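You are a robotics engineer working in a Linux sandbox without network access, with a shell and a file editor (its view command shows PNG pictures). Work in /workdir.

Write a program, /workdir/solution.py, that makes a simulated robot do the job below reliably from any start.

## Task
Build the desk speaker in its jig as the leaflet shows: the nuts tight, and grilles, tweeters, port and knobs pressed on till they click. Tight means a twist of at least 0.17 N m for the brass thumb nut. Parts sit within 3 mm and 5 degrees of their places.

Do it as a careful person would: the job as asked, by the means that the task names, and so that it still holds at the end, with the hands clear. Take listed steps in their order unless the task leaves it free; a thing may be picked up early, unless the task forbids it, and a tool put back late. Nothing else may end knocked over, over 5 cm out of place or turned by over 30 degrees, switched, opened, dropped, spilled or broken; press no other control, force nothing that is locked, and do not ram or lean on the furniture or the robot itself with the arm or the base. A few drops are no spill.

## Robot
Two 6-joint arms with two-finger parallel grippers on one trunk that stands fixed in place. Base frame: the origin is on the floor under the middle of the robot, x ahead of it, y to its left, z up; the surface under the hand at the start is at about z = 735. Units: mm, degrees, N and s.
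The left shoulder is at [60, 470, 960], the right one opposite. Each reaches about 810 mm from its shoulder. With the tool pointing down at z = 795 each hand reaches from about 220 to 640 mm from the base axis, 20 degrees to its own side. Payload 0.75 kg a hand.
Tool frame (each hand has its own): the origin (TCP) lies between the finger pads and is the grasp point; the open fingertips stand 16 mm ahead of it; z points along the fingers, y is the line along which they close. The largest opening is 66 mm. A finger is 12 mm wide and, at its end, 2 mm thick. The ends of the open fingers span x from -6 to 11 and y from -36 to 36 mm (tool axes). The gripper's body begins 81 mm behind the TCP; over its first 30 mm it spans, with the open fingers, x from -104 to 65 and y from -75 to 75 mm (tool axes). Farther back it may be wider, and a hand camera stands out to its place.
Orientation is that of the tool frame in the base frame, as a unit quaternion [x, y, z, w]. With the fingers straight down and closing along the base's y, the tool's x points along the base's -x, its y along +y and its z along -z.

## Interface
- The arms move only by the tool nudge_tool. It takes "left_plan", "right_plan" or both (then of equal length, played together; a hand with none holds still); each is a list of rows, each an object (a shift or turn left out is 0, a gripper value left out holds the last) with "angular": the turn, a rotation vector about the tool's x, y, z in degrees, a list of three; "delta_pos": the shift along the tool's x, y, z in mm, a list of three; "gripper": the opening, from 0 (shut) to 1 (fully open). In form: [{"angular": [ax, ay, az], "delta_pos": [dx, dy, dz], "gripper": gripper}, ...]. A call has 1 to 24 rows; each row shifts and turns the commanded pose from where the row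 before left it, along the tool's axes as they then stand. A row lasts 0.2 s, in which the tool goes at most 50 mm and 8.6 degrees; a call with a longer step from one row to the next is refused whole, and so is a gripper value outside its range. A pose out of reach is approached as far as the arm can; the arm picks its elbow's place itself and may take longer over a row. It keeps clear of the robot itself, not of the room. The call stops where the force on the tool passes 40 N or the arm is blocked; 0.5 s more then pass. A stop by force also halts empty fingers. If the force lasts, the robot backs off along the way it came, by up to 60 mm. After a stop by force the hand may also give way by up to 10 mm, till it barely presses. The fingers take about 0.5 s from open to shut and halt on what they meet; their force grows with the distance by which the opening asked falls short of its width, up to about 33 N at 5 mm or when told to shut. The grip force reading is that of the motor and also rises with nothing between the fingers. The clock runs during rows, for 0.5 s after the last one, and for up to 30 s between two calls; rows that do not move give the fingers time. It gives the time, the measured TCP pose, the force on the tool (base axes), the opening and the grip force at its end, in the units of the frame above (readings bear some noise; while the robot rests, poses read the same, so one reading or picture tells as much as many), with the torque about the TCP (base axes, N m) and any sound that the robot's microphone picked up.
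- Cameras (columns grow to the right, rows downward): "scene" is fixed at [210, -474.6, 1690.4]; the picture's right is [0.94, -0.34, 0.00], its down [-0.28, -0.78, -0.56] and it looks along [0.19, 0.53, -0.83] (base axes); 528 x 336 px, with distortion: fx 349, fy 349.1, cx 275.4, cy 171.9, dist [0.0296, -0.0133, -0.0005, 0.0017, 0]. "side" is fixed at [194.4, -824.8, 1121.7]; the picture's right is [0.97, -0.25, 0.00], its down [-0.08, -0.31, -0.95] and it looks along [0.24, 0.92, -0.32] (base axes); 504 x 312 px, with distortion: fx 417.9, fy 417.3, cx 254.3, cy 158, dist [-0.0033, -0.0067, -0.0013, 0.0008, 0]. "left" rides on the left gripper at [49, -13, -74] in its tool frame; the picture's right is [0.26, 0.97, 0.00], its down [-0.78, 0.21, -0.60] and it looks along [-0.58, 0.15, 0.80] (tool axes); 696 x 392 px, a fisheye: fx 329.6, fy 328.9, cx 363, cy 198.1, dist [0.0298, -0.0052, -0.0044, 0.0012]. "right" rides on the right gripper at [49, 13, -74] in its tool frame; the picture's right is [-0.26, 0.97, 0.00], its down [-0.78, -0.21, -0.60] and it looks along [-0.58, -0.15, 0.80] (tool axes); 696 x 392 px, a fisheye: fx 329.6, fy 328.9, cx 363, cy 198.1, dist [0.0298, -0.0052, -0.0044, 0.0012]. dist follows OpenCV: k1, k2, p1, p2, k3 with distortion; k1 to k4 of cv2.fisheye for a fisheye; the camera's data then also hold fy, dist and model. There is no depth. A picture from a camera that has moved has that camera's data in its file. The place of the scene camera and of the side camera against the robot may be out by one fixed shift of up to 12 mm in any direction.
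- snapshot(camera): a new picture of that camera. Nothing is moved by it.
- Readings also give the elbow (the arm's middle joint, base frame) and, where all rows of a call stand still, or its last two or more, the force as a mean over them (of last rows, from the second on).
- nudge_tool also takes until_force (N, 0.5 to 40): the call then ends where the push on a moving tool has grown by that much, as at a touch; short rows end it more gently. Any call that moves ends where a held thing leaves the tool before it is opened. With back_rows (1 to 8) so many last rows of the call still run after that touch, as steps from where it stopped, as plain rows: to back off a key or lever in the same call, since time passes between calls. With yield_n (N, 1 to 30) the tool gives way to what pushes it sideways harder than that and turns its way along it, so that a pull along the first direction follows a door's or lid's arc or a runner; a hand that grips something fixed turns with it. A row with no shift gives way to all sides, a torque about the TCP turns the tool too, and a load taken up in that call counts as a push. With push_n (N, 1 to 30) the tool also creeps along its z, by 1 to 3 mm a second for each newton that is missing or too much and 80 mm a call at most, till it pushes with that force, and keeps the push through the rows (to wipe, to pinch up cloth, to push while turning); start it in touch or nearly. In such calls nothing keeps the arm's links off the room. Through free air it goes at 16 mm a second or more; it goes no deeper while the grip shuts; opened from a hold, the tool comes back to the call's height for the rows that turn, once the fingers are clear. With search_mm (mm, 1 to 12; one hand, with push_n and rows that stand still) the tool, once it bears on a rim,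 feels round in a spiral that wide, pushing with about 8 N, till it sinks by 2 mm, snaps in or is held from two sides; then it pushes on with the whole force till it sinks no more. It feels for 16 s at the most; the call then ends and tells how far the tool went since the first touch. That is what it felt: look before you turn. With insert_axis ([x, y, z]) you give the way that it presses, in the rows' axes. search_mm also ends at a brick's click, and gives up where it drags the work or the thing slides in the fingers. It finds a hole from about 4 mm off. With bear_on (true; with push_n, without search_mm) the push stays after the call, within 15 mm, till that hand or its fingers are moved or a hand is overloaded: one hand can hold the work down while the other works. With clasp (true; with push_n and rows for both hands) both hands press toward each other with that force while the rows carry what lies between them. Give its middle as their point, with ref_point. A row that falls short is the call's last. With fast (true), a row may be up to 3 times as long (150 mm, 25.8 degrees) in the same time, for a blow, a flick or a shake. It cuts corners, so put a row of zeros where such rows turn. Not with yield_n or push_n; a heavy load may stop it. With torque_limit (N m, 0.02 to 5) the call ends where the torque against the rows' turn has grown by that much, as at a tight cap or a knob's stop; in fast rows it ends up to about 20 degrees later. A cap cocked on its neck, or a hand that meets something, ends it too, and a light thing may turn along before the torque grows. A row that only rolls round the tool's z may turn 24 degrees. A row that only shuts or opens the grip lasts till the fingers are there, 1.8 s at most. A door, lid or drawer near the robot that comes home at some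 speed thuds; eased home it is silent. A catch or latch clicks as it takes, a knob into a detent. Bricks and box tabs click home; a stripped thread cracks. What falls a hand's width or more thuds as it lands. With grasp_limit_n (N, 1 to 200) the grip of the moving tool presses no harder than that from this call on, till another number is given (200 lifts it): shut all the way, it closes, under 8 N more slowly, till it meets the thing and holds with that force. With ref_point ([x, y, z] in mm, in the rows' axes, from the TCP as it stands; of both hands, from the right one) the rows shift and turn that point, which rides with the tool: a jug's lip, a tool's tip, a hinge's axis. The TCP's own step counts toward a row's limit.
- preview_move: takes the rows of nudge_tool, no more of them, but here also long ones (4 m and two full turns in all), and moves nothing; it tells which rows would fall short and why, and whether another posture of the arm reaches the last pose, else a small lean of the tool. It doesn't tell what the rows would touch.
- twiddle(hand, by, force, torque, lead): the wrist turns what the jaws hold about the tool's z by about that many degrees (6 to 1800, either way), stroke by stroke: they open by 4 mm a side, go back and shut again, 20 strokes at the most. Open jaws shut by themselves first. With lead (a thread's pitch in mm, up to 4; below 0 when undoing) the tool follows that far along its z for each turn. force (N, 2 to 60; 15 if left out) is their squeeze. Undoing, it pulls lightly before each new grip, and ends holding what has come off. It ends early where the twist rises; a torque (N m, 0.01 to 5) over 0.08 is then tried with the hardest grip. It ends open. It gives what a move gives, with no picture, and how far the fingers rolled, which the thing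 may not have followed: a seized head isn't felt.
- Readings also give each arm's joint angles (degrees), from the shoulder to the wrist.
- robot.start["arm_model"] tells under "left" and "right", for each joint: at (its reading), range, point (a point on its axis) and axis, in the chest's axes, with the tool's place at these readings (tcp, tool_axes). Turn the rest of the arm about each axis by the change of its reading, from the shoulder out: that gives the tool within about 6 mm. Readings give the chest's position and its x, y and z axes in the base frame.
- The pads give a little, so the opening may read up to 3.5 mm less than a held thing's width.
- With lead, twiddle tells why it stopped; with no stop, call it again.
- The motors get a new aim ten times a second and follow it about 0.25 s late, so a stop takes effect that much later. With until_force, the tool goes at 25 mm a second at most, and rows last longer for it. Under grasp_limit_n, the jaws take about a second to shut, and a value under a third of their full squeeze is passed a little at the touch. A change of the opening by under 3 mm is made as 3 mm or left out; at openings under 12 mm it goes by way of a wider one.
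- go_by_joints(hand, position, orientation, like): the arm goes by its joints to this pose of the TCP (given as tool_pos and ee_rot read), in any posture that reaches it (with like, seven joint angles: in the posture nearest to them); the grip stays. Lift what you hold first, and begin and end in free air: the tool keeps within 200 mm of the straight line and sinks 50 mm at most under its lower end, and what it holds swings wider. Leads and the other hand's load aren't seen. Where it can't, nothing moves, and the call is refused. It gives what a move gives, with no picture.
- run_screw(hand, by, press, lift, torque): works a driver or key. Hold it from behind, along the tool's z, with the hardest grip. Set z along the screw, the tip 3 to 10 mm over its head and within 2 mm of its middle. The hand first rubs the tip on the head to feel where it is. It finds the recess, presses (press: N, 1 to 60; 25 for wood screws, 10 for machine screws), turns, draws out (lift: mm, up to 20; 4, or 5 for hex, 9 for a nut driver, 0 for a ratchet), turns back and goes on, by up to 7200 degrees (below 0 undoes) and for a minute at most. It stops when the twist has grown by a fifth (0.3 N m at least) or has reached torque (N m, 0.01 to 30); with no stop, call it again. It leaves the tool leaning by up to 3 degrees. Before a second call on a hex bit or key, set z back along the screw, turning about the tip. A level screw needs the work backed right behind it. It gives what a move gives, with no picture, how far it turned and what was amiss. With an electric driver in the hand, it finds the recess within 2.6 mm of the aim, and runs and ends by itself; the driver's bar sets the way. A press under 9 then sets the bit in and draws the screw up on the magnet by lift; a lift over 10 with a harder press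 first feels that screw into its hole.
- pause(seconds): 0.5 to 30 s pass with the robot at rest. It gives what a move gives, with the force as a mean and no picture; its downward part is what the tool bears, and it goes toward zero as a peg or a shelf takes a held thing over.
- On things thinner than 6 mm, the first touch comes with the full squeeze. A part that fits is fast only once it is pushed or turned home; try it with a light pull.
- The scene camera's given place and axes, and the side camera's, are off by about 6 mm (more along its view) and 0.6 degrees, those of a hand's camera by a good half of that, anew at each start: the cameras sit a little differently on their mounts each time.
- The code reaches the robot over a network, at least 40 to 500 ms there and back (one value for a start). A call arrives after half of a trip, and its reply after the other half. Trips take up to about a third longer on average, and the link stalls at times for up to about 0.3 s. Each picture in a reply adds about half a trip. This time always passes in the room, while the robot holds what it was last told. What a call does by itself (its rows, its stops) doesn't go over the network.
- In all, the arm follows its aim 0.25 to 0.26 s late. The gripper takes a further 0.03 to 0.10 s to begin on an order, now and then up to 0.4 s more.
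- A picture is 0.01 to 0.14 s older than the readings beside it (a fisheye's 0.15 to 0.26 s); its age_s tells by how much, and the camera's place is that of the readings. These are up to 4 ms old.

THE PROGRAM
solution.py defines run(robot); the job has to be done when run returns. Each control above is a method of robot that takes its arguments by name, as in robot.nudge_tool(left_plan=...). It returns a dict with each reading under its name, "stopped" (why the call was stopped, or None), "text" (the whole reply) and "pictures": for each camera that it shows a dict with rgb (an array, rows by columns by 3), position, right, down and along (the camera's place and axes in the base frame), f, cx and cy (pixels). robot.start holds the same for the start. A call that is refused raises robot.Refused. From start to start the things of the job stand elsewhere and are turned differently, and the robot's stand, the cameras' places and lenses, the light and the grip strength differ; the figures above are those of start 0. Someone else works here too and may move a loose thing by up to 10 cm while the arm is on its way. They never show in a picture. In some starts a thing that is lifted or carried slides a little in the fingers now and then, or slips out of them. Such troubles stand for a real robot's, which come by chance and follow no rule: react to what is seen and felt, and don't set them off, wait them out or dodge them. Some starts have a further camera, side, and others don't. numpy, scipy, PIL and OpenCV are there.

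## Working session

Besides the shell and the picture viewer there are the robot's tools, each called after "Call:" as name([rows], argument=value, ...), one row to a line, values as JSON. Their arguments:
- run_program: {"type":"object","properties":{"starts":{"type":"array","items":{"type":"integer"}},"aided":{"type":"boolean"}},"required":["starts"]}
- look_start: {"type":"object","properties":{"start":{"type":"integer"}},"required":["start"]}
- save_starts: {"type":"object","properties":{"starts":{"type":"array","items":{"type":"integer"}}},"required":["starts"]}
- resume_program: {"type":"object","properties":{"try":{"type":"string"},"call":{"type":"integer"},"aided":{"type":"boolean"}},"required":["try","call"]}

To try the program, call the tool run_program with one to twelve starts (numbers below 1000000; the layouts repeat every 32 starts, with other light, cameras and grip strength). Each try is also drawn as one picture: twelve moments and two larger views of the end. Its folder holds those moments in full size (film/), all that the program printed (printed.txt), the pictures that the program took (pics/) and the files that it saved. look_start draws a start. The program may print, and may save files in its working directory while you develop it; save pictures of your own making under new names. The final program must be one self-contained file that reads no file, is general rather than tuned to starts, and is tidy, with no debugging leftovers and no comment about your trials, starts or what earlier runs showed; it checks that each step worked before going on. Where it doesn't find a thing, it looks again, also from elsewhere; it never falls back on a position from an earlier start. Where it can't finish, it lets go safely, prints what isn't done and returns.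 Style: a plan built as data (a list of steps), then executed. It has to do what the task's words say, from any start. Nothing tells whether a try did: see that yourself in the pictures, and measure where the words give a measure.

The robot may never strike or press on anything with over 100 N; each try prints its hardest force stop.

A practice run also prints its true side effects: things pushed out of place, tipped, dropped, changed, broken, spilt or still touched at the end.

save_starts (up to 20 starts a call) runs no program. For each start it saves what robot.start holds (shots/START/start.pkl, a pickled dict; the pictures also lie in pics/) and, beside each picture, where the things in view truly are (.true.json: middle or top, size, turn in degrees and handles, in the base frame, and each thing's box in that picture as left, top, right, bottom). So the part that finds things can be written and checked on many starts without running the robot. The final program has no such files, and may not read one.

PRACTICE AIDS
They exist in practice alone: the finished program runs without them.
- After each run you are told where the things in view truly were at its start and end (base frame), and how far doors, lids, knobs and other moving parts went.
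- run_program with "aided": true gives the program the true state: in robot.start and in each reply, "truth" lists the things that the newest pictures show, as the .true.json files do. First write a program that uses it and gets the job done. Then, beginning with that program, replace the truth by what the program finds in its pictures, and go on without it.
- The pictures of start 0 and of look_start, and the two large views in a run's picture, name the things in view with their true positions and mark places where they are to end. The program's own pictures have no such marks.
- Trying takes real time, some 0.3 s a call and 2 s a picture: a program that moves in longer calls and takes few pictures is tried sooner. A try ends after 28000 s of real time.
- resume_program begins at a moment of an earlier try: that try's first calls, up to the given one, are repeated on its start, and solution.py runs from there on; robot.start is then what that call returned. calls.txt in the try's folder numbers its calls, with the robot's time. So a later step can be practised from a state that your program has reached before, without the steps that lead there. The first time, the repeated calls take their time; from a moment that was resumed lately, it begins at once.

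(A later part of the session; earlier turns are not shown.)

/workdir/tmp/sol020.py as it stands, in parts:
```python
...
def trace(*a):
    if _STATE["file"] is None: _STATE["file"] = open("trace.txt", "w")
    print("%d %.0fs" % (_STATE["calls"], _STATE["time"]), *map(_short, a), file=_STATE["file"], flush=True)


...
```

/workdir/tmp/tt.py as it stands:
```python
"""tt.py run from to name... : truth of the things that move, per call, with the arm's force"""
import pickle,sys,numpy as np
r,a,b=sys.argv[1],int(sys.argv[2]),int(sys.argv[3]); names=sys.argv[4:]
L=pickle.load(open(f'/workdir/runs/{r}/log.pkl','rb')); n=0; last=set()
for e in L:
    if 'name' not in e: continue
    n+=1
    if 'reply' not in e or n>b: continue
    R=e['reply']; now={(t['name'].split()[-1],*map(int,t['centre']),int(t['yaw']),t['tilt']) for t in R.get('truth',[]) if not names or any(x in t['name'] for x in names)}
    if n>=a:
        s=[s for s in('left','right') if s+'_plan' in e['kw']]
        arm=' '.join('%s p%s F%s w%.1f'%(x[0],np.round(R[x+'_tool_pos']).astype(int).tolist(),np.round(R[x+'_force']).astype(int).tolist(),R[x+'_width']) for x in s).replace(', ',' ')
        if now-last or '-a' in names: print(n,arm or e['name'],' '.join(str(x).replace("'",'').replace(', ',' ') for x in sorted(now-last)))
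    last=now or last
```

```bash
cd /workdir/tmp; awk '$1>=305 && $1<=400' ../runs/020_start70/trace.txt | cut -c1-220 | head -50; python tt.py 020_start70 318 332 baffle | tail -20
```

```text
305 653s shut 41.90 2.80 [-0.04 0.32 1.12]
307 657s settle [0.74 2.01 -1.42 0.02 0.13 0.15]
308 658s settle [1.50 -2.35 2.20 -0.05 -0.46 0.00]
309 660s settle [-0.27 0.41 0.03 0.09 -0.04 0.02]
312 666s host 0.67 414 [-1.50 0.92 1.82 0.11 0.01 0.03]
312 666s seated pad 0.82 100 0.74 [0.02 1.15 0.56 -0.04 -0.33 0.07]
312 666s LEG baffle 4.61 lay_in left 24 0 [449.7 359.1 755.0] -89.76 [521.1 31.7 804.0] -89.64
317 675s sight baffle 0.96 382 0.88 [-5.76 1.42 -1.51 0.26 0.19 0.06]
319 681s down [0.22 -1.00 0.08]
320 682s shut 30.10 33.00 [0.19 0.21 0.24]
325 692s held baffle 0.37 68 [0.66 1.14 2.60 0.29 -1.22 0.93] 0.73 [-0.95 0.83 1.94 1.88 -9.04 0.89]
325 692s host 0.59 85 [-2.47 1.49 1.51 0.81 -0.95 -0.03]
325 692s line up [-39.0 9.34 -18.3 9.96 -1.97 1.55]
326 695s SAID nudge_tool stopped in row 4 (left hand): the held thing left the tool; the commanded pose is now the measured one stopped in row 4 (left hand): the held thing left the tool; the commanded pose is now the me
326 695s LOST baffle it slipped out of the fingers
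330 700s strays [(0.12, 0, [679.0, -95.0, 755.0]), (0.11, 0, [676.0, 26.0, 756.0]), (0.11, 0, [694.0, -98.0, 735.0]), (0.07, 0, [693.0, 28.0, 736.0])]
330 700s look for baffle [536.2 29.1 735.0] 0.12 (0 [679.1 -94.7 755.3] 2.85)
333 706s strays [(0.16, 0, [696.0, -4.0, 735.0]), (0.12, 0, [688.0, 9.0, 756.0])]
333 706s look for baffle [606.2 29.1 735.0] 0.16 (0 [695.7 -3.54 734.9] -90.35)
336 711s strays [(0.07, 0, [369.0, -6.0, 754.0]), (0.05, 0, [375.0, 61.0, 755.0]), (0.04, 0, [373.0, 2.0, 735.0]), (0.04, 0, [384.0, 90.0, 734.0])]
336 711s look for baffle [466.2 29.1 735.0] 0.07 (0 [368.9 -6.21 753.7] -80.79)
339 718s strays []
339 718s look for baffle [481.1 31.7 734.3] 0 None
342 724s strays [(0.16, 0, [697.0, -3.0, 735.0]), (0.12, 0, [686.0, 17.0, 755.0])]
342 724s look for baffle [611.1 31.7 734.3] 0.16 (0 [697.3 -3.21 735.1] 89.49)
345 730s strays [(0.19, 0, [351.0, 93.0, 735.0]), (0.18, 0, [352.0, 44.0, 735.0]), (0.13, 0, [352.0, 3.0, 756.0])]
345 730s look for baffle [351.1 31.7 734.3] 0.19 (0 [351.4 93.3 734.8] 0.37)
349 740s strays [(0.04, 0, [531.0, -243.0, 735.0])]
349 740s look for baffle [481.1 -188.3 734.3] 0.04 (0 [531.0 -243.2 735.2] -10.58)
353 750s strays [(0.14, 0, [511.0, 255.0, 754.0]), (0.09, 0, [513.0, 261.0, 734.0]), (0.06, 0, [592.0, 319.0, 756.0]), (0.04, 0, [478.0, 358.0, 755.0])]
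353 750s look for baffle [481.1 251.7 734.3] 0.14 (0 [511.1 254.8 753.9] -89.49)
357 760s strays []
357 760s look for baffle [611.1 -188.3 734.3] 0 None
361 770s strays [(0.13, 0, [598.0, 311.0, 756.0]), (0.06, 0, [528.0, 250.0, 755.0])]
361 770s look for baffle [611.1 251.7 734.3] 0.13 (0 [598.4 310.5 755.6] -179.83)
365 779s strays []
365 779s look for baffle [351.1 -188.3 734.3] 0 None
369 787s strays [(0.1, 0, [514.0, 251.0, 755.0]), (0.08, 0, [471.0, 260.0, 735.0]), (0.07, 0, [410.0, 260.0, 735.0]), (0.06, 0, [408.0, 260.0, 735.0])]
369 787s look for baffle [351.1 251.7 734.3] 0.10 (0 [514.1 251.0 755.0] 88.96)
373 796s strays []
373 796s look for baffle [481.1 -408.3 734.3] 0 None
376 801s strays [(0.03, 0, [615.0, -398.0, 755.0])]
376 801s look for baffle [611.1 -408.3 734.3] 0.03 (0 [615.0 -397.8 755.0] -1.48)
380 810s strays [(0.08, 0, [502.0, 465.0, 755.0]), (0.07, 0, [577.0, 405.0, 736.0]), (0.06, 0, [565.0, 396.0, 755.0]), (0.05, 0, [512.0, 475.0, 735.0])]
380 810s look for baffle [481.1 471.7 734.3] 0.08 (0 [502.3 465.2 754.6] -89.90)
383 817s strays [(0.05, 0, [524.0, 404.0, 755.0]), (0.04, 0, [519.0, 475.0, 755.0]), (0.03, 0, [580.0, 407.0, 755.0]), (0.02, 0, [610.0, 409.0, 735.0])]
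383 817s look for baffle [611.1 471.7 734.3] 0.05 (0 [524.2 404.0 755.0] 90.20)
387 825s strays [(0.05, 0, [354.0, -375.0, 755.0])]
387 825s look for baffle [351.1 -408.3 734.3] 0.05 (0 [354.0 -375.3 755.0] -179.34)
390 830s strays [(0.13, 0, [401.0, 464.0, 754.0]), (0.13, 0, [409.0, 464.0, 754.0]), (0.13, 0, [401.0, 464.0, 754.0]), (0.13, 0, [397.0, 464.0, 754.0])]
320 l p[401 361 771] F[-3 1 4] w30.1 (baffle 459 356 760 -91 0)
321 l p[402 360 796] F[-1 -1 -7] w30.1 (baffle 460 355 783 -91 2)
322 l p[402 358 884] F[0 0 -8] w29.9 (baffle 459 354 870 -91 3)
323 l p[509 19 884] F[-12 9 -2] w29.4 (baffle 566 23 864 -92 9)
324 l p[511 20 874] F[1 -1 0] w29.4 (baffle 568 24 854 -92 9)
326 l p[487 19 868] F[-3 2 -1] w0.0 (baffle 630 16 785 -90 41)
```

```bash
cd /workdir/runs; grep -H "LOST .*slipped" 01[0-9]_start*/trace.txt 020_start*/trace.txt | awk '{print $4}' | sort | uniq -c; echo; grep -H "LOST baffle" 0*/trace.txt; echo; grep -c "LEG baffle" 01[0-9]_start*/trace.txt 020_start*/trace.txt | awk -F: '{s+=$2} END{print s}'; grep -H "held baffle" 018*/trace.txt 020_start*/trace.txt | cut -c1-150; grep -n "^BAFFLE" -A8 ../src/d_models.py; grep -n "def baffle_solids" -A14 ../src/d_models.py
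```

```text
      2 amplifier
      6 baffle
      1 battery
      1 divider
      6 driver
      1 grille
      2 knob
    137 nut
      1 pad
      4 tweeter

013_start5/trace.txt:226 407s LOST baffle it slipped out of the fingers
015_start26/trace.txt:354 791s LOST baffle it slipped out of the fingers
016_start15/trace.txt:651 1381s LOST baffle it is not where it was
016_start31/trace.txt:210 464s LOST baffle it slipped out of the fingers
016_start6/trace.txt:490 936s LOST baffle it slipped out of the fingers
018_start36/trace.txt:523 1108s LOST baffle it slipped out of the fingers
020_start70/trace.txt:326 695s LOST baffle it slipped out of the fingers

93
018_start32/trace.txt:240 462s held baffle 0.93 159 [-0.69 1.20 -1.13 0.20 -0.17 0.75] 0.96 [-0.58 1.22 -1.30 0.29 -0.14 0.74]
018_start32/trace.txt:242 464s held baffle 0.99 170 [0.07 0.06 -0.16 0.13 0.01 0.05] 0.99 [0.05 0.06 -0.16 0.14 0.01 0.05]
018_start33/trace.txt:230 562s held baffle 0.81 147 [-0.67 1.16 0.62 -0.14 -2.35 -0.78] 0.81 [-0.68 1.18 0.72 -0.20 -2.39 -0.78]
018_start33/trace.txt:232 566s held baffle 0.89 163 [0.11 0.14 0.17 -0.08 -0.08 0.09] 0.89 [0.12 0.15 0.19 -0.09 -0.09 0.09]
018_start34/trace.txt:247 493s held baffle 0.97 172 [-0.81 1.19 -0.11 0.31 -0.09 1.07] 0.98 [-0.79 1.21 -0.12 0.34 -0.09 1.08]
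018_start34/trace.txt:249 496s held baffle 0.98 178 [0.02 0.16 0.15 0.02 -0.13 0.05] 0.99 [0.03 0.17 0.17 0.01 -0.13 0.05]
018_start35/trace.txt:254 594s held baffle 0.91 159 [-0.70 0.95 -0.56 -0.61 -0.00 -0.46] 0.91 [-0.70 0.96 -0.55 -0.61 -0.01 -0.46]
018_start35/trace.txt:256 598s held baffle 0.95 166 [0.11 0.10 -0.03 0.06 -0.04 0.10] 0.95 [0.11 0.10 -0.03 0.06 -0.04 0.10]
018_start36/trace.txt:520 1102s held baffle 0.92 167 [0.54 1.32 -0.54 -0.39 -2.72 2.14] 0.91 [0.57 1.34 -0.46 -0.42 -2.75 2.16]
018_start36/trace.txt:522 1105s held baffle 0.39 69 [0.82 -0.06 -0.87 -1.00 -1.26 -0.24] 0.93 [-0.42 0.00 0.47 -2.91 -6.51 -0.19]
018_start37/trace.txt:325 639s held baffle 0.32 47 [-0.18 0.37 0.12 -0.51 0.99 0.95] 0.75 [-0.28 1.62 3.27 -0.00 -8.43 1.71]
018_start37/trace.txt:327 642s held baffle 0.81 162 [-0.19 -0.08 -1.08 1.97 0.05 -0.31] 0.81 [-0.22 -0.10 -1.36 2.10 0.14 -0.36]
018_start39/trace.txt:324 742s held baffle 0.97 152 [0.11 0.78 -0.83 -0.48 -0.10 0.03] 0.97 [0.13 0.79 -0.84 -0.48 -0.10 0.03]
018_start39/trace.txt:326 745s held baffle 0.96 150 [-0.12 0.05 0.13 -0.06 -0.03 0.05] 0.96 [-0.12 0.06 0.15 -0.06 -0.03 0.05]
018_start39/trace.txt:328 748s held baffle 0.99 155 [0.12 0.00 -0.09 0.04 0.01 0.01] 0.99 [0.12 0.00 -0.09 0.04 0.01 0.01]
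018_start41/trace.txt:299 575s held baffle 0.89 149 [0.20 0.96 -0.74 -0.40 0.18 0.35] 0.90 [0.27 0.97 -0.82 -0.36 0.19 0.35]
018_start41/trace.txt:301 578s held baffle 0.95 159 [0.24 0.06 -0.21 0.12 0.01 0.04] 0.95 [0.24 0.07 -0.21 0.12 0.02 0.05]
018_start45/trace.txt:268 628s held baffle 0.95 213 [-1.11 1.24 -0.44 -0.02 -0.00 0.05] 0.95 [-1.12 1.25 -0.42 -0.02 -0.01 0.06]
018_start45/trace.txt:270 632s held baffle 0.89 195 [-0.09 0.05 0.08 -0.02 -0.07 -0.00] 0.89 [-0.09 0.05 0.09 -0.03 -0.08 -0.00]
018_start48/trace.txt:289 585s held baffle 0.90 149 [-1.61 0.47 0.96 0.18 -0.04 -0.35] 0.91 [-1.62 0.47 0.97 0.19 -0.04 -0.35]
018_start48/trace.txt:291 588s held baffle 0.94 183 [-0.05 0.04 -0.04 0.05 0.00 -0.05] 0.94 [-0.05 0.04 -0.05 0.05 0.00 -0.06]
018_start51/trace.txt:283 599s held baffle 0.62 109 [-0.16 0.84 -0.53 0.65 -0.48 1.50] 0.62 [-0.14 0.85 -0.54 0.66 -0.49 1.51]
018_start51/trace.txt:285 602s held baffle 0.80 140 [0.14 -0.05 0.08 0.04 -0.09 0.19] 0.81 [0.14 -0.05 0.09 0.03 -0.10 0.20]
018_start55/trace.txt:207 407s held baffle 0.65 108 [0.20 0.63 -0.46 -0.06 -0.45 1.76] 0.80 [0.30 1.31 -0.65 0.25 -0.39 2.24]
018_start55/trace.txt:209 410s held baffle 0.87 148 [0.05 0.03 0.16 -0.05 -0.11 0.08] 0.87 [0.04 0.03 0.18 -0.06 -0.12 0.08]
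020_start66/trace.txt:271 607s held baffle 0.69 136 [-0.86 -0.37 -0.62 -0.03 -0.09 0.57] 0.70 [-0.87 -0.38 -0.78 0.02 -0.02 0.57]
020_start66/trace.txt:273 611s held baffle 0.61 125 [-0.03 1.37 0.03 0.45 -0.04 0.54] 0.68 [0.07 1.48 0.38 0.31 -0.22 0.60]
020_start70/trace.txt:325 692s held baffle 0.37 68 [0.66 1.14 2.60 0.29 -1.22 0.93] 0.73 [-0.95 0.83 1.94 1.88 -9.04 0.89]
020_start72/trace.txt:328 672s held baffle 0.95 221 [-0.20 1.27 -0.31 0.63 -1.87 0.96] 0.97 [-0.17 1.32 -0.26 0.62 -1.90 0.99]
020_start72/trace.txt:330 676s held baffle 0.97 226 [-0.05 0.05 0.01 0.04 -0.00 0.02] 0.98 [-0.05 0.05 -0.01 0.05 0.00 0.02]
020_start74/trace.txt:360 711s held baffle 0.94 153 [-0.22 1.17 -0.36 0.26 -0.41 -0.24] 0.96 [-0.22 1.19 -0.37 0.27 -0.41 -0.24]
020_start74/trace.txt:362 714s held baffle 0.94 153 [-0.05 0.08 -0.02 -0.00 -0.02 0.03] 0.94 [-0.06 0.08 -0.05 0.01 -0.01 0.02]
020_start75/trace.txt:339 635s held baffle 0.91 149 [-0.03 1.33 -0.74 0.21 -0.19 2.45] 0.91 [-0.01 1.34 -0.79 0.24 -0.17 2.47]
020_start75/trace.txt:341 638s held baffle 0.87 142 [-0.02 0.11 0.02 0.02 -0.04 0.03] 0.88 [-0.02 0.11 0.02 0.02 -0.04 0.03]
020_start76/trace.txt:328 637s held baffle 0.94 159 [-0.97 1.19 0.35 0.96 -1.93 0.15] 0.96 [-1.08 1.21 0.43 0.94 -1.94 0.16]
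020_start76/trace.txt:330 640s held baffle 0.99 167 [-0.04 0.07 0.11 0.06 -0.29 0.01] 0.99 [-0.04 0.07 0.14 0.05 -0.30 0.01]
020_start78/trace.txt:30 84s held baffle 0.97 129 [0.26 -1.27 -0.83 -1.07 -0.88 -2.74] 0.98 [0.30 -1.31 -0.95 -1.14 -0.84 -2.75]
020_start78/trace.txt:350 701s held baffle 0.95 169 [-0.31 1.12 -0.07 0.19 0.41 1.22] 0.97 [-0.30 1.14 -0.09 0.20 0.41 1.23]
020_start78/trace.txt:352 704s held baffle 0.96 170 [-0.01 0.09 0.19 -0.06 -0.03 0.03] 0.97 [-0.01 0.09 0.20 -0.08 -0.04 0.03]
020_start79/trace.txt:268 633s held baffle 0.99 174 [-0.84 0.96 -0.72 -0.02 -0.15 0.18] 0.99 [-0.83 0.97 -0.73 -0.02 -0.15 0.18]
020_start79/trace.txt:270 637s held baffle 0.99 174 [0.09 0.08 -0.06 0.05 -0.04 0.09] 0.99 [0.09 0.08 -0.06 0.06 -0.04 0.08]
020_start81/trace.txt:305 579s held baffle 0.30 0 [-0.00 0.00 -0.00 0.00 0.00 0.00] 0.85 [-1.31 1.41 2.20 1.90 -8.01 1.35]
020_start81/trace.txt:307 582s held baffle 0.92 199 [0.04 -0.14 0.02 0.03 -0.20 0.09] 0.92 [0.04 -0.14 0.02 0.03 -0.20 0.09]
020_start82/trace.txt:261 510s held baffle 0.70 110 [-0.71 0.67 0.24 0.70 0.12 1.89] 0.72 [-0.80 0.67 0.60 0.57 0.03 1.97]
020_start82/trace.txt:263 513s held baffle 0.66 105 [-1.11 -0.16 0.19 1.16 -2.69 -0.79] 0.78 [-0.59 0.55 1.19 0.98 -3.27 -0.24]
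020_start82/trace.txt:265 516s held baffle 0.63 132 [0.56 0.64 0.86 -0.15 -0.65 0.53] 0.64 [0.57 0.64 0.99 -0.20 -0.69 0.56]
020_start85/trace.txt:341 677s held baffle 0.74 117 [-0.54 0.31 0.79 1.87 -3.12 1.62] 0.84 [-0.34 0.61 1.13 1.91 -3.29 1.92]
020_start85/trace.txt:343 680s held baffle 0.36 55 [0.27 0.27 2.72 0.27 0.60 -1.06] 1.00 [0.03 1.20 3.23 -0.52 1.65 -2.21]
020_start85/trace.txt:345 682s held baffle 0.95 191 [0.04 -0.02 0.02 0.01 -0.02 0.04] 0.96 [0.04 -0.01 0.02 0.01 -0.02 0.04]
020_start88/trace.txt:257 538s held baffle 0.95 213 [-0.39 1.23 -0.16 0.24 -0.50 0.66] 0.95 [-0.61 1.24 0.11 0.15 -0.54 0.67]
020_start88/trace.txt:259 541s held baffle 0.99 225 [-0.26 0.07 0.24 -0.03 -0.06 0.02] 0.99 [-0.27 0.08 0.26 -0.04 -0.06 0.02]
126:BAFFLE = Kind("baffle", Shape(baffle_solids()), (9, 140, 280), PLY, 360,
127-              [Grip((-53.8, s * pitch / 6, pitch / 20 - 1), 32.5, (s * 90,), (pitch,), 0.4 * max(0, pitch - 28))
128-               for s in SIGNS for pitch in (0, 8, 16, 24, 28, 32, 36)], foot=TABLE + 20, weight=2.0)
129-# By one of its shafts the amplifier can be held from any side on which the other is out of the fingers' way.
130-SHAFT_GRIPS = [Grip(rot_z(yaw) @ (3, 0, 0) + (8, s * 16, 63), 6, (yaw,), (26, 30, 34, 38, 42, 46), 8.0)
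131-               for s in SIGNS for yaw in range(-90 * s - 105, -90 * s + 106, 15)]
132-AMPLIFIER = Kind("amplifier", Shape(amplifier_solids(), 2.0, plain=True), (1.6, 44.4, 56.8), (70, 125, 85), 360,
133-                 [Grip((8, 0, 12), 47.4, (0, 180)), Grip((4, 0, 17), 47.4, (0, 180), cost=0.8),
134-                  Grip((8, 0, 62), 38, (0, 180), cost=3.5), *SHAFT_GRIPS])
37:def baffle_solids(z=0.0):
38-    holes = [(-26, 0, 28)] + [(x, y, 6.3) for x, y in STUDS]
39-    for s in SIGNS:
40-        holes += [(-18, s * 78, 42), (38, s * 78, 24), (39, s * 16, 9)]
41-    return [box((-70, 70), (-140, 140), (z, z + 9), (245, 195, 125))] + [
42-        spot(x, y, z + 9, diameter, SHADOW) for x, y, diameter in holes]
43-
44-
45-def closed_cabinet_solids():
46-    return [box((-70, 70), (-140, 140), (0, RIM), WALNUT), *baffle_solids(RIM),
47-            *[cylinder(x, y, (FACE, STUD_TOP), 5, SILVER) for x, y in STUDS],
48-            *[cylinder(39, s * 16, (FACE, SHAFT_TOP - 1), 6, STEEL) for s in SIGNS]]
49-
50-
51-def amplifier_solids():
```

```bash
cd /workdir/tmp; for c in "013_start5 226" "015_start26 354" "016_start31 210" "016_start6 490" "018_start36 523"; do set -- $c; echo "== $1 $(grep 'LEG baffle' ../runs/$1/trace.txt | awk '{printf "%s:p%s ", $1,$8}') $(grep -c 'FAILED' ../runs/$1/trace.txt)"; python tt.py $1 $(($2-7)) $(($2+3)) baffle | cut -c1-100; done; echo; python tt.py 018_start37 318 330 baffle;  python tt.py 020_start81 298 310 baffle; grep -n "^class Grip" -A16 ../src/d_models.py; grep -n "^TIP\|^PINCH\|TIP_HALF" ../src/[a-e]*.py
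```

```text
== 013_start5 218:p30  0
== 015_start26 269:p24 339:p36  2
347 l p[409 353 786] F[4 0 -6] w31.6 (baffle 461 349 773 -91 13)
348 l p[412 349 870] F[3 0 -7] w30.5 (baffle 464 345 855 -89 27)
349 l p[519 30 872] F[-10 8 0] w30.5 (baffle 571 24 855 -89 12)
350 l p[519 25 848] F[3 -2 6] w28.9 (baffle 571 19 830 -90 2)
352 l p[485 28 846] F[11 -7 -2] w29.4 (baffle 537 16 830 -96 5)
353 snapshot (baffle 537 16 831 -96 6)
354 l p[478 24 844] F[1 0 0] w0.0 (baffle 519 13 825 -104 9)
== 016_start31 201:p8 214:p24  0
208 l p[360 458 772] F[-1 -1 4] w30.2 (baffle 412 455 760 -92 0)
209 l p[360 457 798] F[0 0 -7] w30.2 (baffle 412 456 785 -92 0)
210 l p[362 452 886] F[3 0 2] w0.0 (baffle 420 448 759 -87 0)
== 016_start6 481:p24 494:p24  2
488 l p[402 363 770] F[2 1 6] w31.0 (baffle 459 359 760 -89 0)
489 l p[404 363 794] F[-1 -1 -7] w31.0 (baffle 461 360 783 -89 0)
490 l p[407 361 879] F[-1 1 1] w0.0 (baffle 467 355 759 -91 0)
== 018_start36 508:p8  6
516 l p[358 357 797] F[0 0 -8] w29.8 (baffle 412 358 784 -91 0)
517 l p[358 356 880] F[2 0 -6] w29.8 (baffle 414 358 867 -91 0)
518 l p[462 25 885] F[-10 9 -2] w29.8 (baffle 519 29 871 -92 1)
519 l p[463 22 879] F[0 0 4] w29.8 (baffle 520 26 866 -92 4)
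521 l p[440 23 869] F[9 -6 6] w29.8 (baffle 497 31 860 -88 10)
523 l p[424 18 852] F[1 -1 0] w0.0 (baffle 384 27 787 -90 44)

320 l p[403 356 770] F[-3 1 4] w30.8 (baffle 461 357 759 -90 0)
321 l p[403 356 795] F[0 0 -8] w30.1 (baffle 462 356 782 -91 5)
322 l p[405 356 879] F[0 0 -7] w29.7 (baffle 463 354 866 -91 7)
323 l p[509 23 877] F[-12 10 -3] w29.7 (baffle 566 23 865 -92 8)
324 l p[508 24 863] F[4 -3 0] w29.5 (baffle 566 24 850 -92 8)
326 l p[473 24 849] F[13 -14 -4] w29.5 (baffle 530 27 834 -91 2)
328 l p[474 24 842] F[3 -4 -6] w29.5 (baffle 531 28 829 -90 1)
329 l p[474 23 840] F[-2 4 5] w29.5 (baffle 531 27 827 -91 0)
330 l p[471 25 840] F[7 -6 -3] w29.5 (baffle 528 29 826 -90 1)
300 l p[410 358 776] F[-1 -1 4] w30.4 (baffle 461 356 759 -91 0)
301 l p[409 357 802] F[0 0 -7] w29.7 (baffle 461 354 782 -92 8)
302 l p[408 356 888] F[0 -2 -6] w29.7 (baffle 460 353 868 -91 8)
303 l p[510 29 886] F[-14 10 -4] w29.7 (baffle 564 23 865 -92 8)
304 l p[513 30 876] F[2 -2 0] w29.7 (baffle 567 25 855 -92 8)
306 l p[475 28 852] F[14 -13 -3] w29.7 (baffle 530 27 834 -90 1)
308 l p[474 30 846] F[-9 8 -1] w29.7 (baffle 529 28 827 -90 0)
309 l p[476 28 845] F[0 1 8] w29.4 (baffle 531 27 827 -90 0)
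310 l p[475 29 845] F[-6 6 1] w29.4 (baffle 530 27 826 -90 0)
71:class Grip:
72-    """Where the fingertips go on a part, how the hand may be turned there, and what counts against it."""
73-
74-    def __init__(self, point, width, yaws=(0,), pitches=PITCHES, cost=0.0):
75-        self.point, self.width, self.cost = np.array(point, float), width, cost
76-        self.turns = list(product(yaws, pitches))
77-
78-    def tool(self, yaw, pitch):
79-        """The tool's pose in the part's axes, with the fingertips' lowest corner at the grip's height."""
80-        R = pointing(yaw, pitch)
81-        return pose(self.point + TIP_HALF_WIDTH * abs(R[2, 0]) * UP - R @ TIP, R)
82-
83-
84-class Kind:
85-    """A sort of part.
86-
87-    outline: the height and size of its plainest rim. period: the least turn that leaves it the same.
../src/d_models.py:81:        return pose(self.point + TIP_HALF_WIDTH * abs(R[2, 0]) * UP - R @ TIP, R)
../src/d_models.py:110:            point = pinch + R @ (TIP - PINCH) - TIP_HALF_WIDTH * abs(R[2, 0]) * UP
../src/d_models.py:177:TIP = np.array([4.5, 0.0, 15.0])
../src/d_models.py:178:TIP_HALF_WIDTH = 5.0
../src/d_models.py:179:PINCH = TIP - 6 * UP
```

```bash
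cd /workdir/tmp; cat > b1.py <<'EOF'
import re,glob,numpy as np,os
def nums(s): return [float(x) for x in re.findall(r'-?\d+\.?\d*',s)]
rows=[]
for f in sorted(glob.glob('/workdir/runs/01[5-9]_start*/trace.txt')+glob.glob('/workdir/runs/020_start*/trace.txt')):
    cur=None
    for l in open(f):
        w=l.split()
        if len(w)<3: continue
        if w[2]=='LEG':
            cur=None
            if w[3]=='baffle' and w[5]=='lay_in': cur=dict(r=f.split('/')[3],p=int(w[7]),side=w[6][0],held=[],lost=''); rows.append(cur)
        elif cur is not None:
            if w[2]=='shut': cur['shut']=nums(' '.join(w[3:]))
            if w[2]=='held': 
                n=nums(' '.join(w[4:])); cur['held'].append(n[9:] if n[8]>n[0]+.12 else n[2:8])
            if w[2]=='LOST': cur['lost']='LOST'
for c in sorted(rows,key=lambda c:c['p']):
    if 'shut' not in c: continue
    h=np.array(c['held']) if c['held'] else np.zeros((1,6))
    print(c['r'][1:3]+c['r'][9:],c['side'],c['p'],'w%.1f'%c['shut'][0],'miss x%.1f z%.1f'%(c['shut'][2],c['shut'][4]),'held x%.1f z%.1f'%(h[0,0],h[0,2]),'piv',h[:,4].round(0),c['lost'])
EOF
python b1.py; grep -n "^REST" -A3 ../src/d_models.py; grep -n "def finger_pieces" -A14 ../src/d_models.py
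```

```text
1615 l 0 w30.4 miss x0.8 z4.8 held x1.1 z0.4 piv [6. 4.] 
1714 l 0 w30.8 miss x0.9 z0.5 held x-0.5 z-0.5 piv [ 0. -0.] 
2078 l 0 w30.8 miss x0.9 z0.0 held x-0.3 z-0.1 piv [ 0. -0.] 
1510 l 8 w29.8 miss x0.5 z0.1 held x0.1 z0.1 piv [-0. -0.] 
1519 l 8 w30.2 miss x0.9 z1.7 held x0.3 z-0.4 piv [-0.  0.] 
1524 l 8 w29.2 miss x0.2 z-0.5 held x-0.6 z-0.3 piv [-0. -0.] 
154 l 8 w29.6 miss x-0.0 z0.2 held x-0.7 z-0.3 piv [-0. -0.] 
157 l 8 w29.5 miss x0.0 z-0.1 held x-0.5 z-0.0 piv [-0. -0.] 
1611 l 8 w30.0 miss x0.0 z0.5 held x-0.6 z-0.3 piv [ 0. -0.] 
1613 l 8 w30.0 miss x0.6 z-0.2 held x0.2 z-0.3 piv [ 0. -0.] 
1614 l 8 w30.2 miss x0.2 z-0.2 held x0.5 z-1.3 piv [-0. -0.] 
1615 l 8 w30.1 miss x1.9 z1.0 held x0.7 z-1.4 piv [-0.  0. -2. -0.] 
1615 l 8 w30.1 miss x-0.8 z0.7 held x-0.9 z-1.5 piv [-0.  0. -0. -0.  2. -0.] 
1620 l 8 w29.7 miss x0.8 z-0.3 held x0.3 z-0.8 piv [ 0. -0.] 
1622 l 8 w30.2 miss x0.7 z-0.1 held x0.8 z-0.8 piv [0. 0.] 
1629 l 8 w29.8 miss x-0.2 z-0.1 held x-1.0 z-0.4 piv [0. 0.] 
1631 l 8 w30.2 miss x0.1 z-0.1 held x0.0 z0.0 piv [0.] LOST
168 l 8 w29.6 miss x0.2 z-0.5 held x-0.4 z-0.6 piv [-0.  0.] 
170 l 8 w30.1 miss x-0.3 z-0.1 held x-0.3 z-1.2 piv [ 0. -0.] 
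1711 l 8 w29.6 miss x0.6 z-0.2 held x0.0 z-0.3 piv [ 0. -0.] 
1713 l 8 w30.0 miss x0.5 z0.1 held x0.9 z-0.2 piv [-0. -0.] 
1715 l 8 w30.1 miss x-0.7 z0.3 held x-0.9 z-1.2 piv [ 0. -0.] 
172 l 8 w29.5 miss x0.1 z0.4 held x-0.1 z-0.3 piv [-0. -0.] 
177 l 8 w29.5 miss x0.5 z-0.6 held x-0.1 z-0.3 piv [-0. -0.] 
1832 l 8 w29.6 miss x-0.1 z0.2 held x-0.7 z-1.1 piv [-0.  0.] 
1833 l 8 w30.2 miss x0.5 z1.6 held x-0.7 z0.6 piv [-2. -0.] 
1834 l 8 w29.5 miss x-0.2 z0.2 held x-0.8 z-0.1 piv [-0. -0.] 
1835 l 8 w30.2 miss x0.3 z1.6 held x-0.7 z-0.6 piv [-0. -0.] 
1836 l 8 w29.8 miss x1.2 z0.4 held x0.5 z-0.5 piv [-3. -7.] LOST
1839 l 8 w30.6 miss x1.6 z4.4 held x0.1 z-0.8 piv [-0. -0.  0.] 
1841 l 8 w30.0 miss x0.6 z1.1 held x0.2 z-0.7 piv [0. 0.] 
1845 l 8 w29.6 miss x-0.3 z-0.3 held x-1.1 z-0.4 piv [-0. -0.] 
1855 l 8 w29.7 miss x0.3 z-0.1 held x0.3 z-0.7 piv [-0. -0.] 
1913 l 8 w30.0 miss x1.0 z0.2 held x0.5 z-0.3 piv [-1.  0.] 
192 l 8 w29.8 miss x0.4 z0.8 held x-0.1 z0.0 piv [-1. -0.] 
1920 l 8 w29.7 miss x-0.7 z-0.5 held x-1.3 z-0.7 piv [-0. -0.] 
199 l 8 w30.2 miss x0.2 z0.2 held x-0.1 z-0.3 piv [-1.  0.] 
2066 l 8 w29.5 miss x-0.0 z-0.1 held x-0.9 z-0.6 piv [-0. -0.] 
2072 l 8 w30.2 miss x-0.0 z0.3 held x-0.2 z-0.3 piv [-2. -0.] 
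2074 l 8 w29.8 miss x0.5 z0.3 held x-0.2 z-0.4 piv [-0. -0.] 
2075 l 8 w29.9 miss x0.3 z-0.3 held x-0.0 z-0.7 piv [-0. -0.] 
2079 l 8 w30.0 miss x-0.0 z0.3 held x-0.8 z-0.7 piv [-0. -0.] 
2088 l 8 w29.5 miss x0.3 z0.1 held x-0.4 z-0.2 piv [-0. -0.] 
1512 l 16 w30.1 miss x0.1 z0.0 held x-1.3 z0.3 piv [-4. -1.] 
1615 l 16 w30.4 miss x1.6 z-0.7 held x0.0 z-1.6 piv [ 0. -0. -0.] 
1712 l 16 w29.8 miss x-0.2 z-0.4 held x-1.1 z0.3 piv [-1. -0.] 
1719 l 16 w29.9 miss x0.1 z0.1 held x-1.2 z0.2 piv [-0. -0.] 
1851 l 16 w30.4 miss x1.4 z0.8 held x-0.2 z-0.5 piv [-0. -0.] 
1919 l 16 w30.2 miss x0.8 z0.3 held x0.1 z-0.5 piv [0. 0.] 
2076 l 16 w29.8 miss x-0.2 z0.1 held x-1.0 z0.3 piv [-2. -0.] 
1518 l 24 w30.4 miss x1.0 z-1.1 held x-0.0 z0.6 piv [-1. -0.] 
1525 l 24 w30.8 miss x-0.0 z0.6 held x-1.6 z0.2 piv [ 0. -0.] 
1526 l 24 w32.1 miss x2.4 z7.8 held x-0.7 z0.9 piv [-4. -3. -2. -2. -3.  0.  0.  0. -0. -0.] 
1527 l 24 w30.8 miss x-0.3 z0.1 held x-0.2 z3.4 piv [-5.  1. -0.] 
1628 l 24 w31.2 miss x1.2 z0.1 held x-1.2 z1.2 piv [-11.   0.] 
1630 l 24 w30.4 miss x0.6 z-0.8 held x-0.5 z0.3 piv [-1. -0.] 
1631 l 24 w31.3 miss x0.3 z-0.6 held x-0.5 z-1.1 piv [-0. -0.] 
166 l 24 w31.0 miss x0.5 z0.0 held x0.0 z0.0 piv [0.] LOST
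166 l 24 w31.0 miss x-0.0 z0.5 held x-1.9 z0.3 piv [-0. -0.] 
1726 l 24 w31.1 miss x1.4 z1.0 held x-0.8 z0.3 piv [-0. -0.] 
176 l 24 w31.0 miss x1.0 z0.8 held x-1.0 z0.3 piv [-0. -0.] 
1837 l 24 w30.8 miss x0.8 z0.3 held x-0.3 z3.3 piv [-8.  0.] 
1928 l 24 w31.2 miss x0.7 z-0.3 held x-0.1 z4.7 piv [-0. -6. -1.] 
2070 l 24 w30.1 miss x0.2 z0.2 held x-0.9 z1.9 piv [-9.] LOST
2081 l 24 w30.4 miss x0.2 z0.2 held x-1.3 z2.2 piv [-8. -0.] 
2082 l 24 w30.9 miss x-0.1 z0.5 held x-0.7 z0.2 piv [ 0. -3. -1.] 
1615 l 28 w31.3 miss x1.9 z0.2 held x-0.7 z-0.2 piv [ 0. -0. -4. -1.] 
1516 l 36 w31.7 miss x1.3 z0.4 held x-0.3 z0.8 piv [-4.  1.] 
1521 l 36 w30.1 miss x-1.1 z-0.3 held x-0.6 z3.0 piv [ 1. -0.] 
1526 l 36 w34.8 miss x3.5 z6.8 held x1.9 z1.8 piv [6. 2.] LOST
1721 l 36 w30.7 miss x-1.0 z0.0 held x-0.7 z4.9 piv [ 1. -0.] 
1848 l 36 w31.0 miss x-0.2 z-0.8 held x-1.6 z1.0 piv [-0.  0.] 
1916 l 36 w29.8 miss x-1.5 z-0.6 held x-0.8 z2.0 piv [0. 0.] 
2085 l 36 w31.6 miss x0.4 z0.3 held x-0.5 z0.8 piv [-3.  2. -0.] 
168:REST = Shape([box(span(0, 96), span(0, 94), (-20, -0.1), PLY)])
169-JIG = Shape([box((u * 41, u * 86), (s * 105, s * 161), (0, 17), PLY) for u in SIGNS for s in SIGNS])
170-
171-# ---------------------------------------------------------------------------------------------
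188:def finger_pieces(width):
189-    """The corners of the convex pieces of both fingers."""
190-    return [np.array([(x, s * (width / 2 + y), z) for z, xs, ys in pair for x in xs for y in ys])
191-            for s in SIGNS for pair in zip(FINGER, FINGER[1:])]
192-
193-
194-class FingerOutline:
195-    """The dark outline of the open fingers, as a hand's own camera sees it."""
196-
197-    def __init__(self, width):
198-        (z0, x0, y0), (z1, x1, y1) = FINGER[:2]
199-        lines = [((x1[0], y1[0], z1), (x0[0], y0[0], z0), 18), ((x0[0], y0[0], z0), (x0[1], y0[0], z0), 4),
200-                 ((x0[1], y0[1] * 0.7, z0), (x1[1], y1[1], z1), 22)]
201-        rows = []
202-        for s in SIGNS:
```

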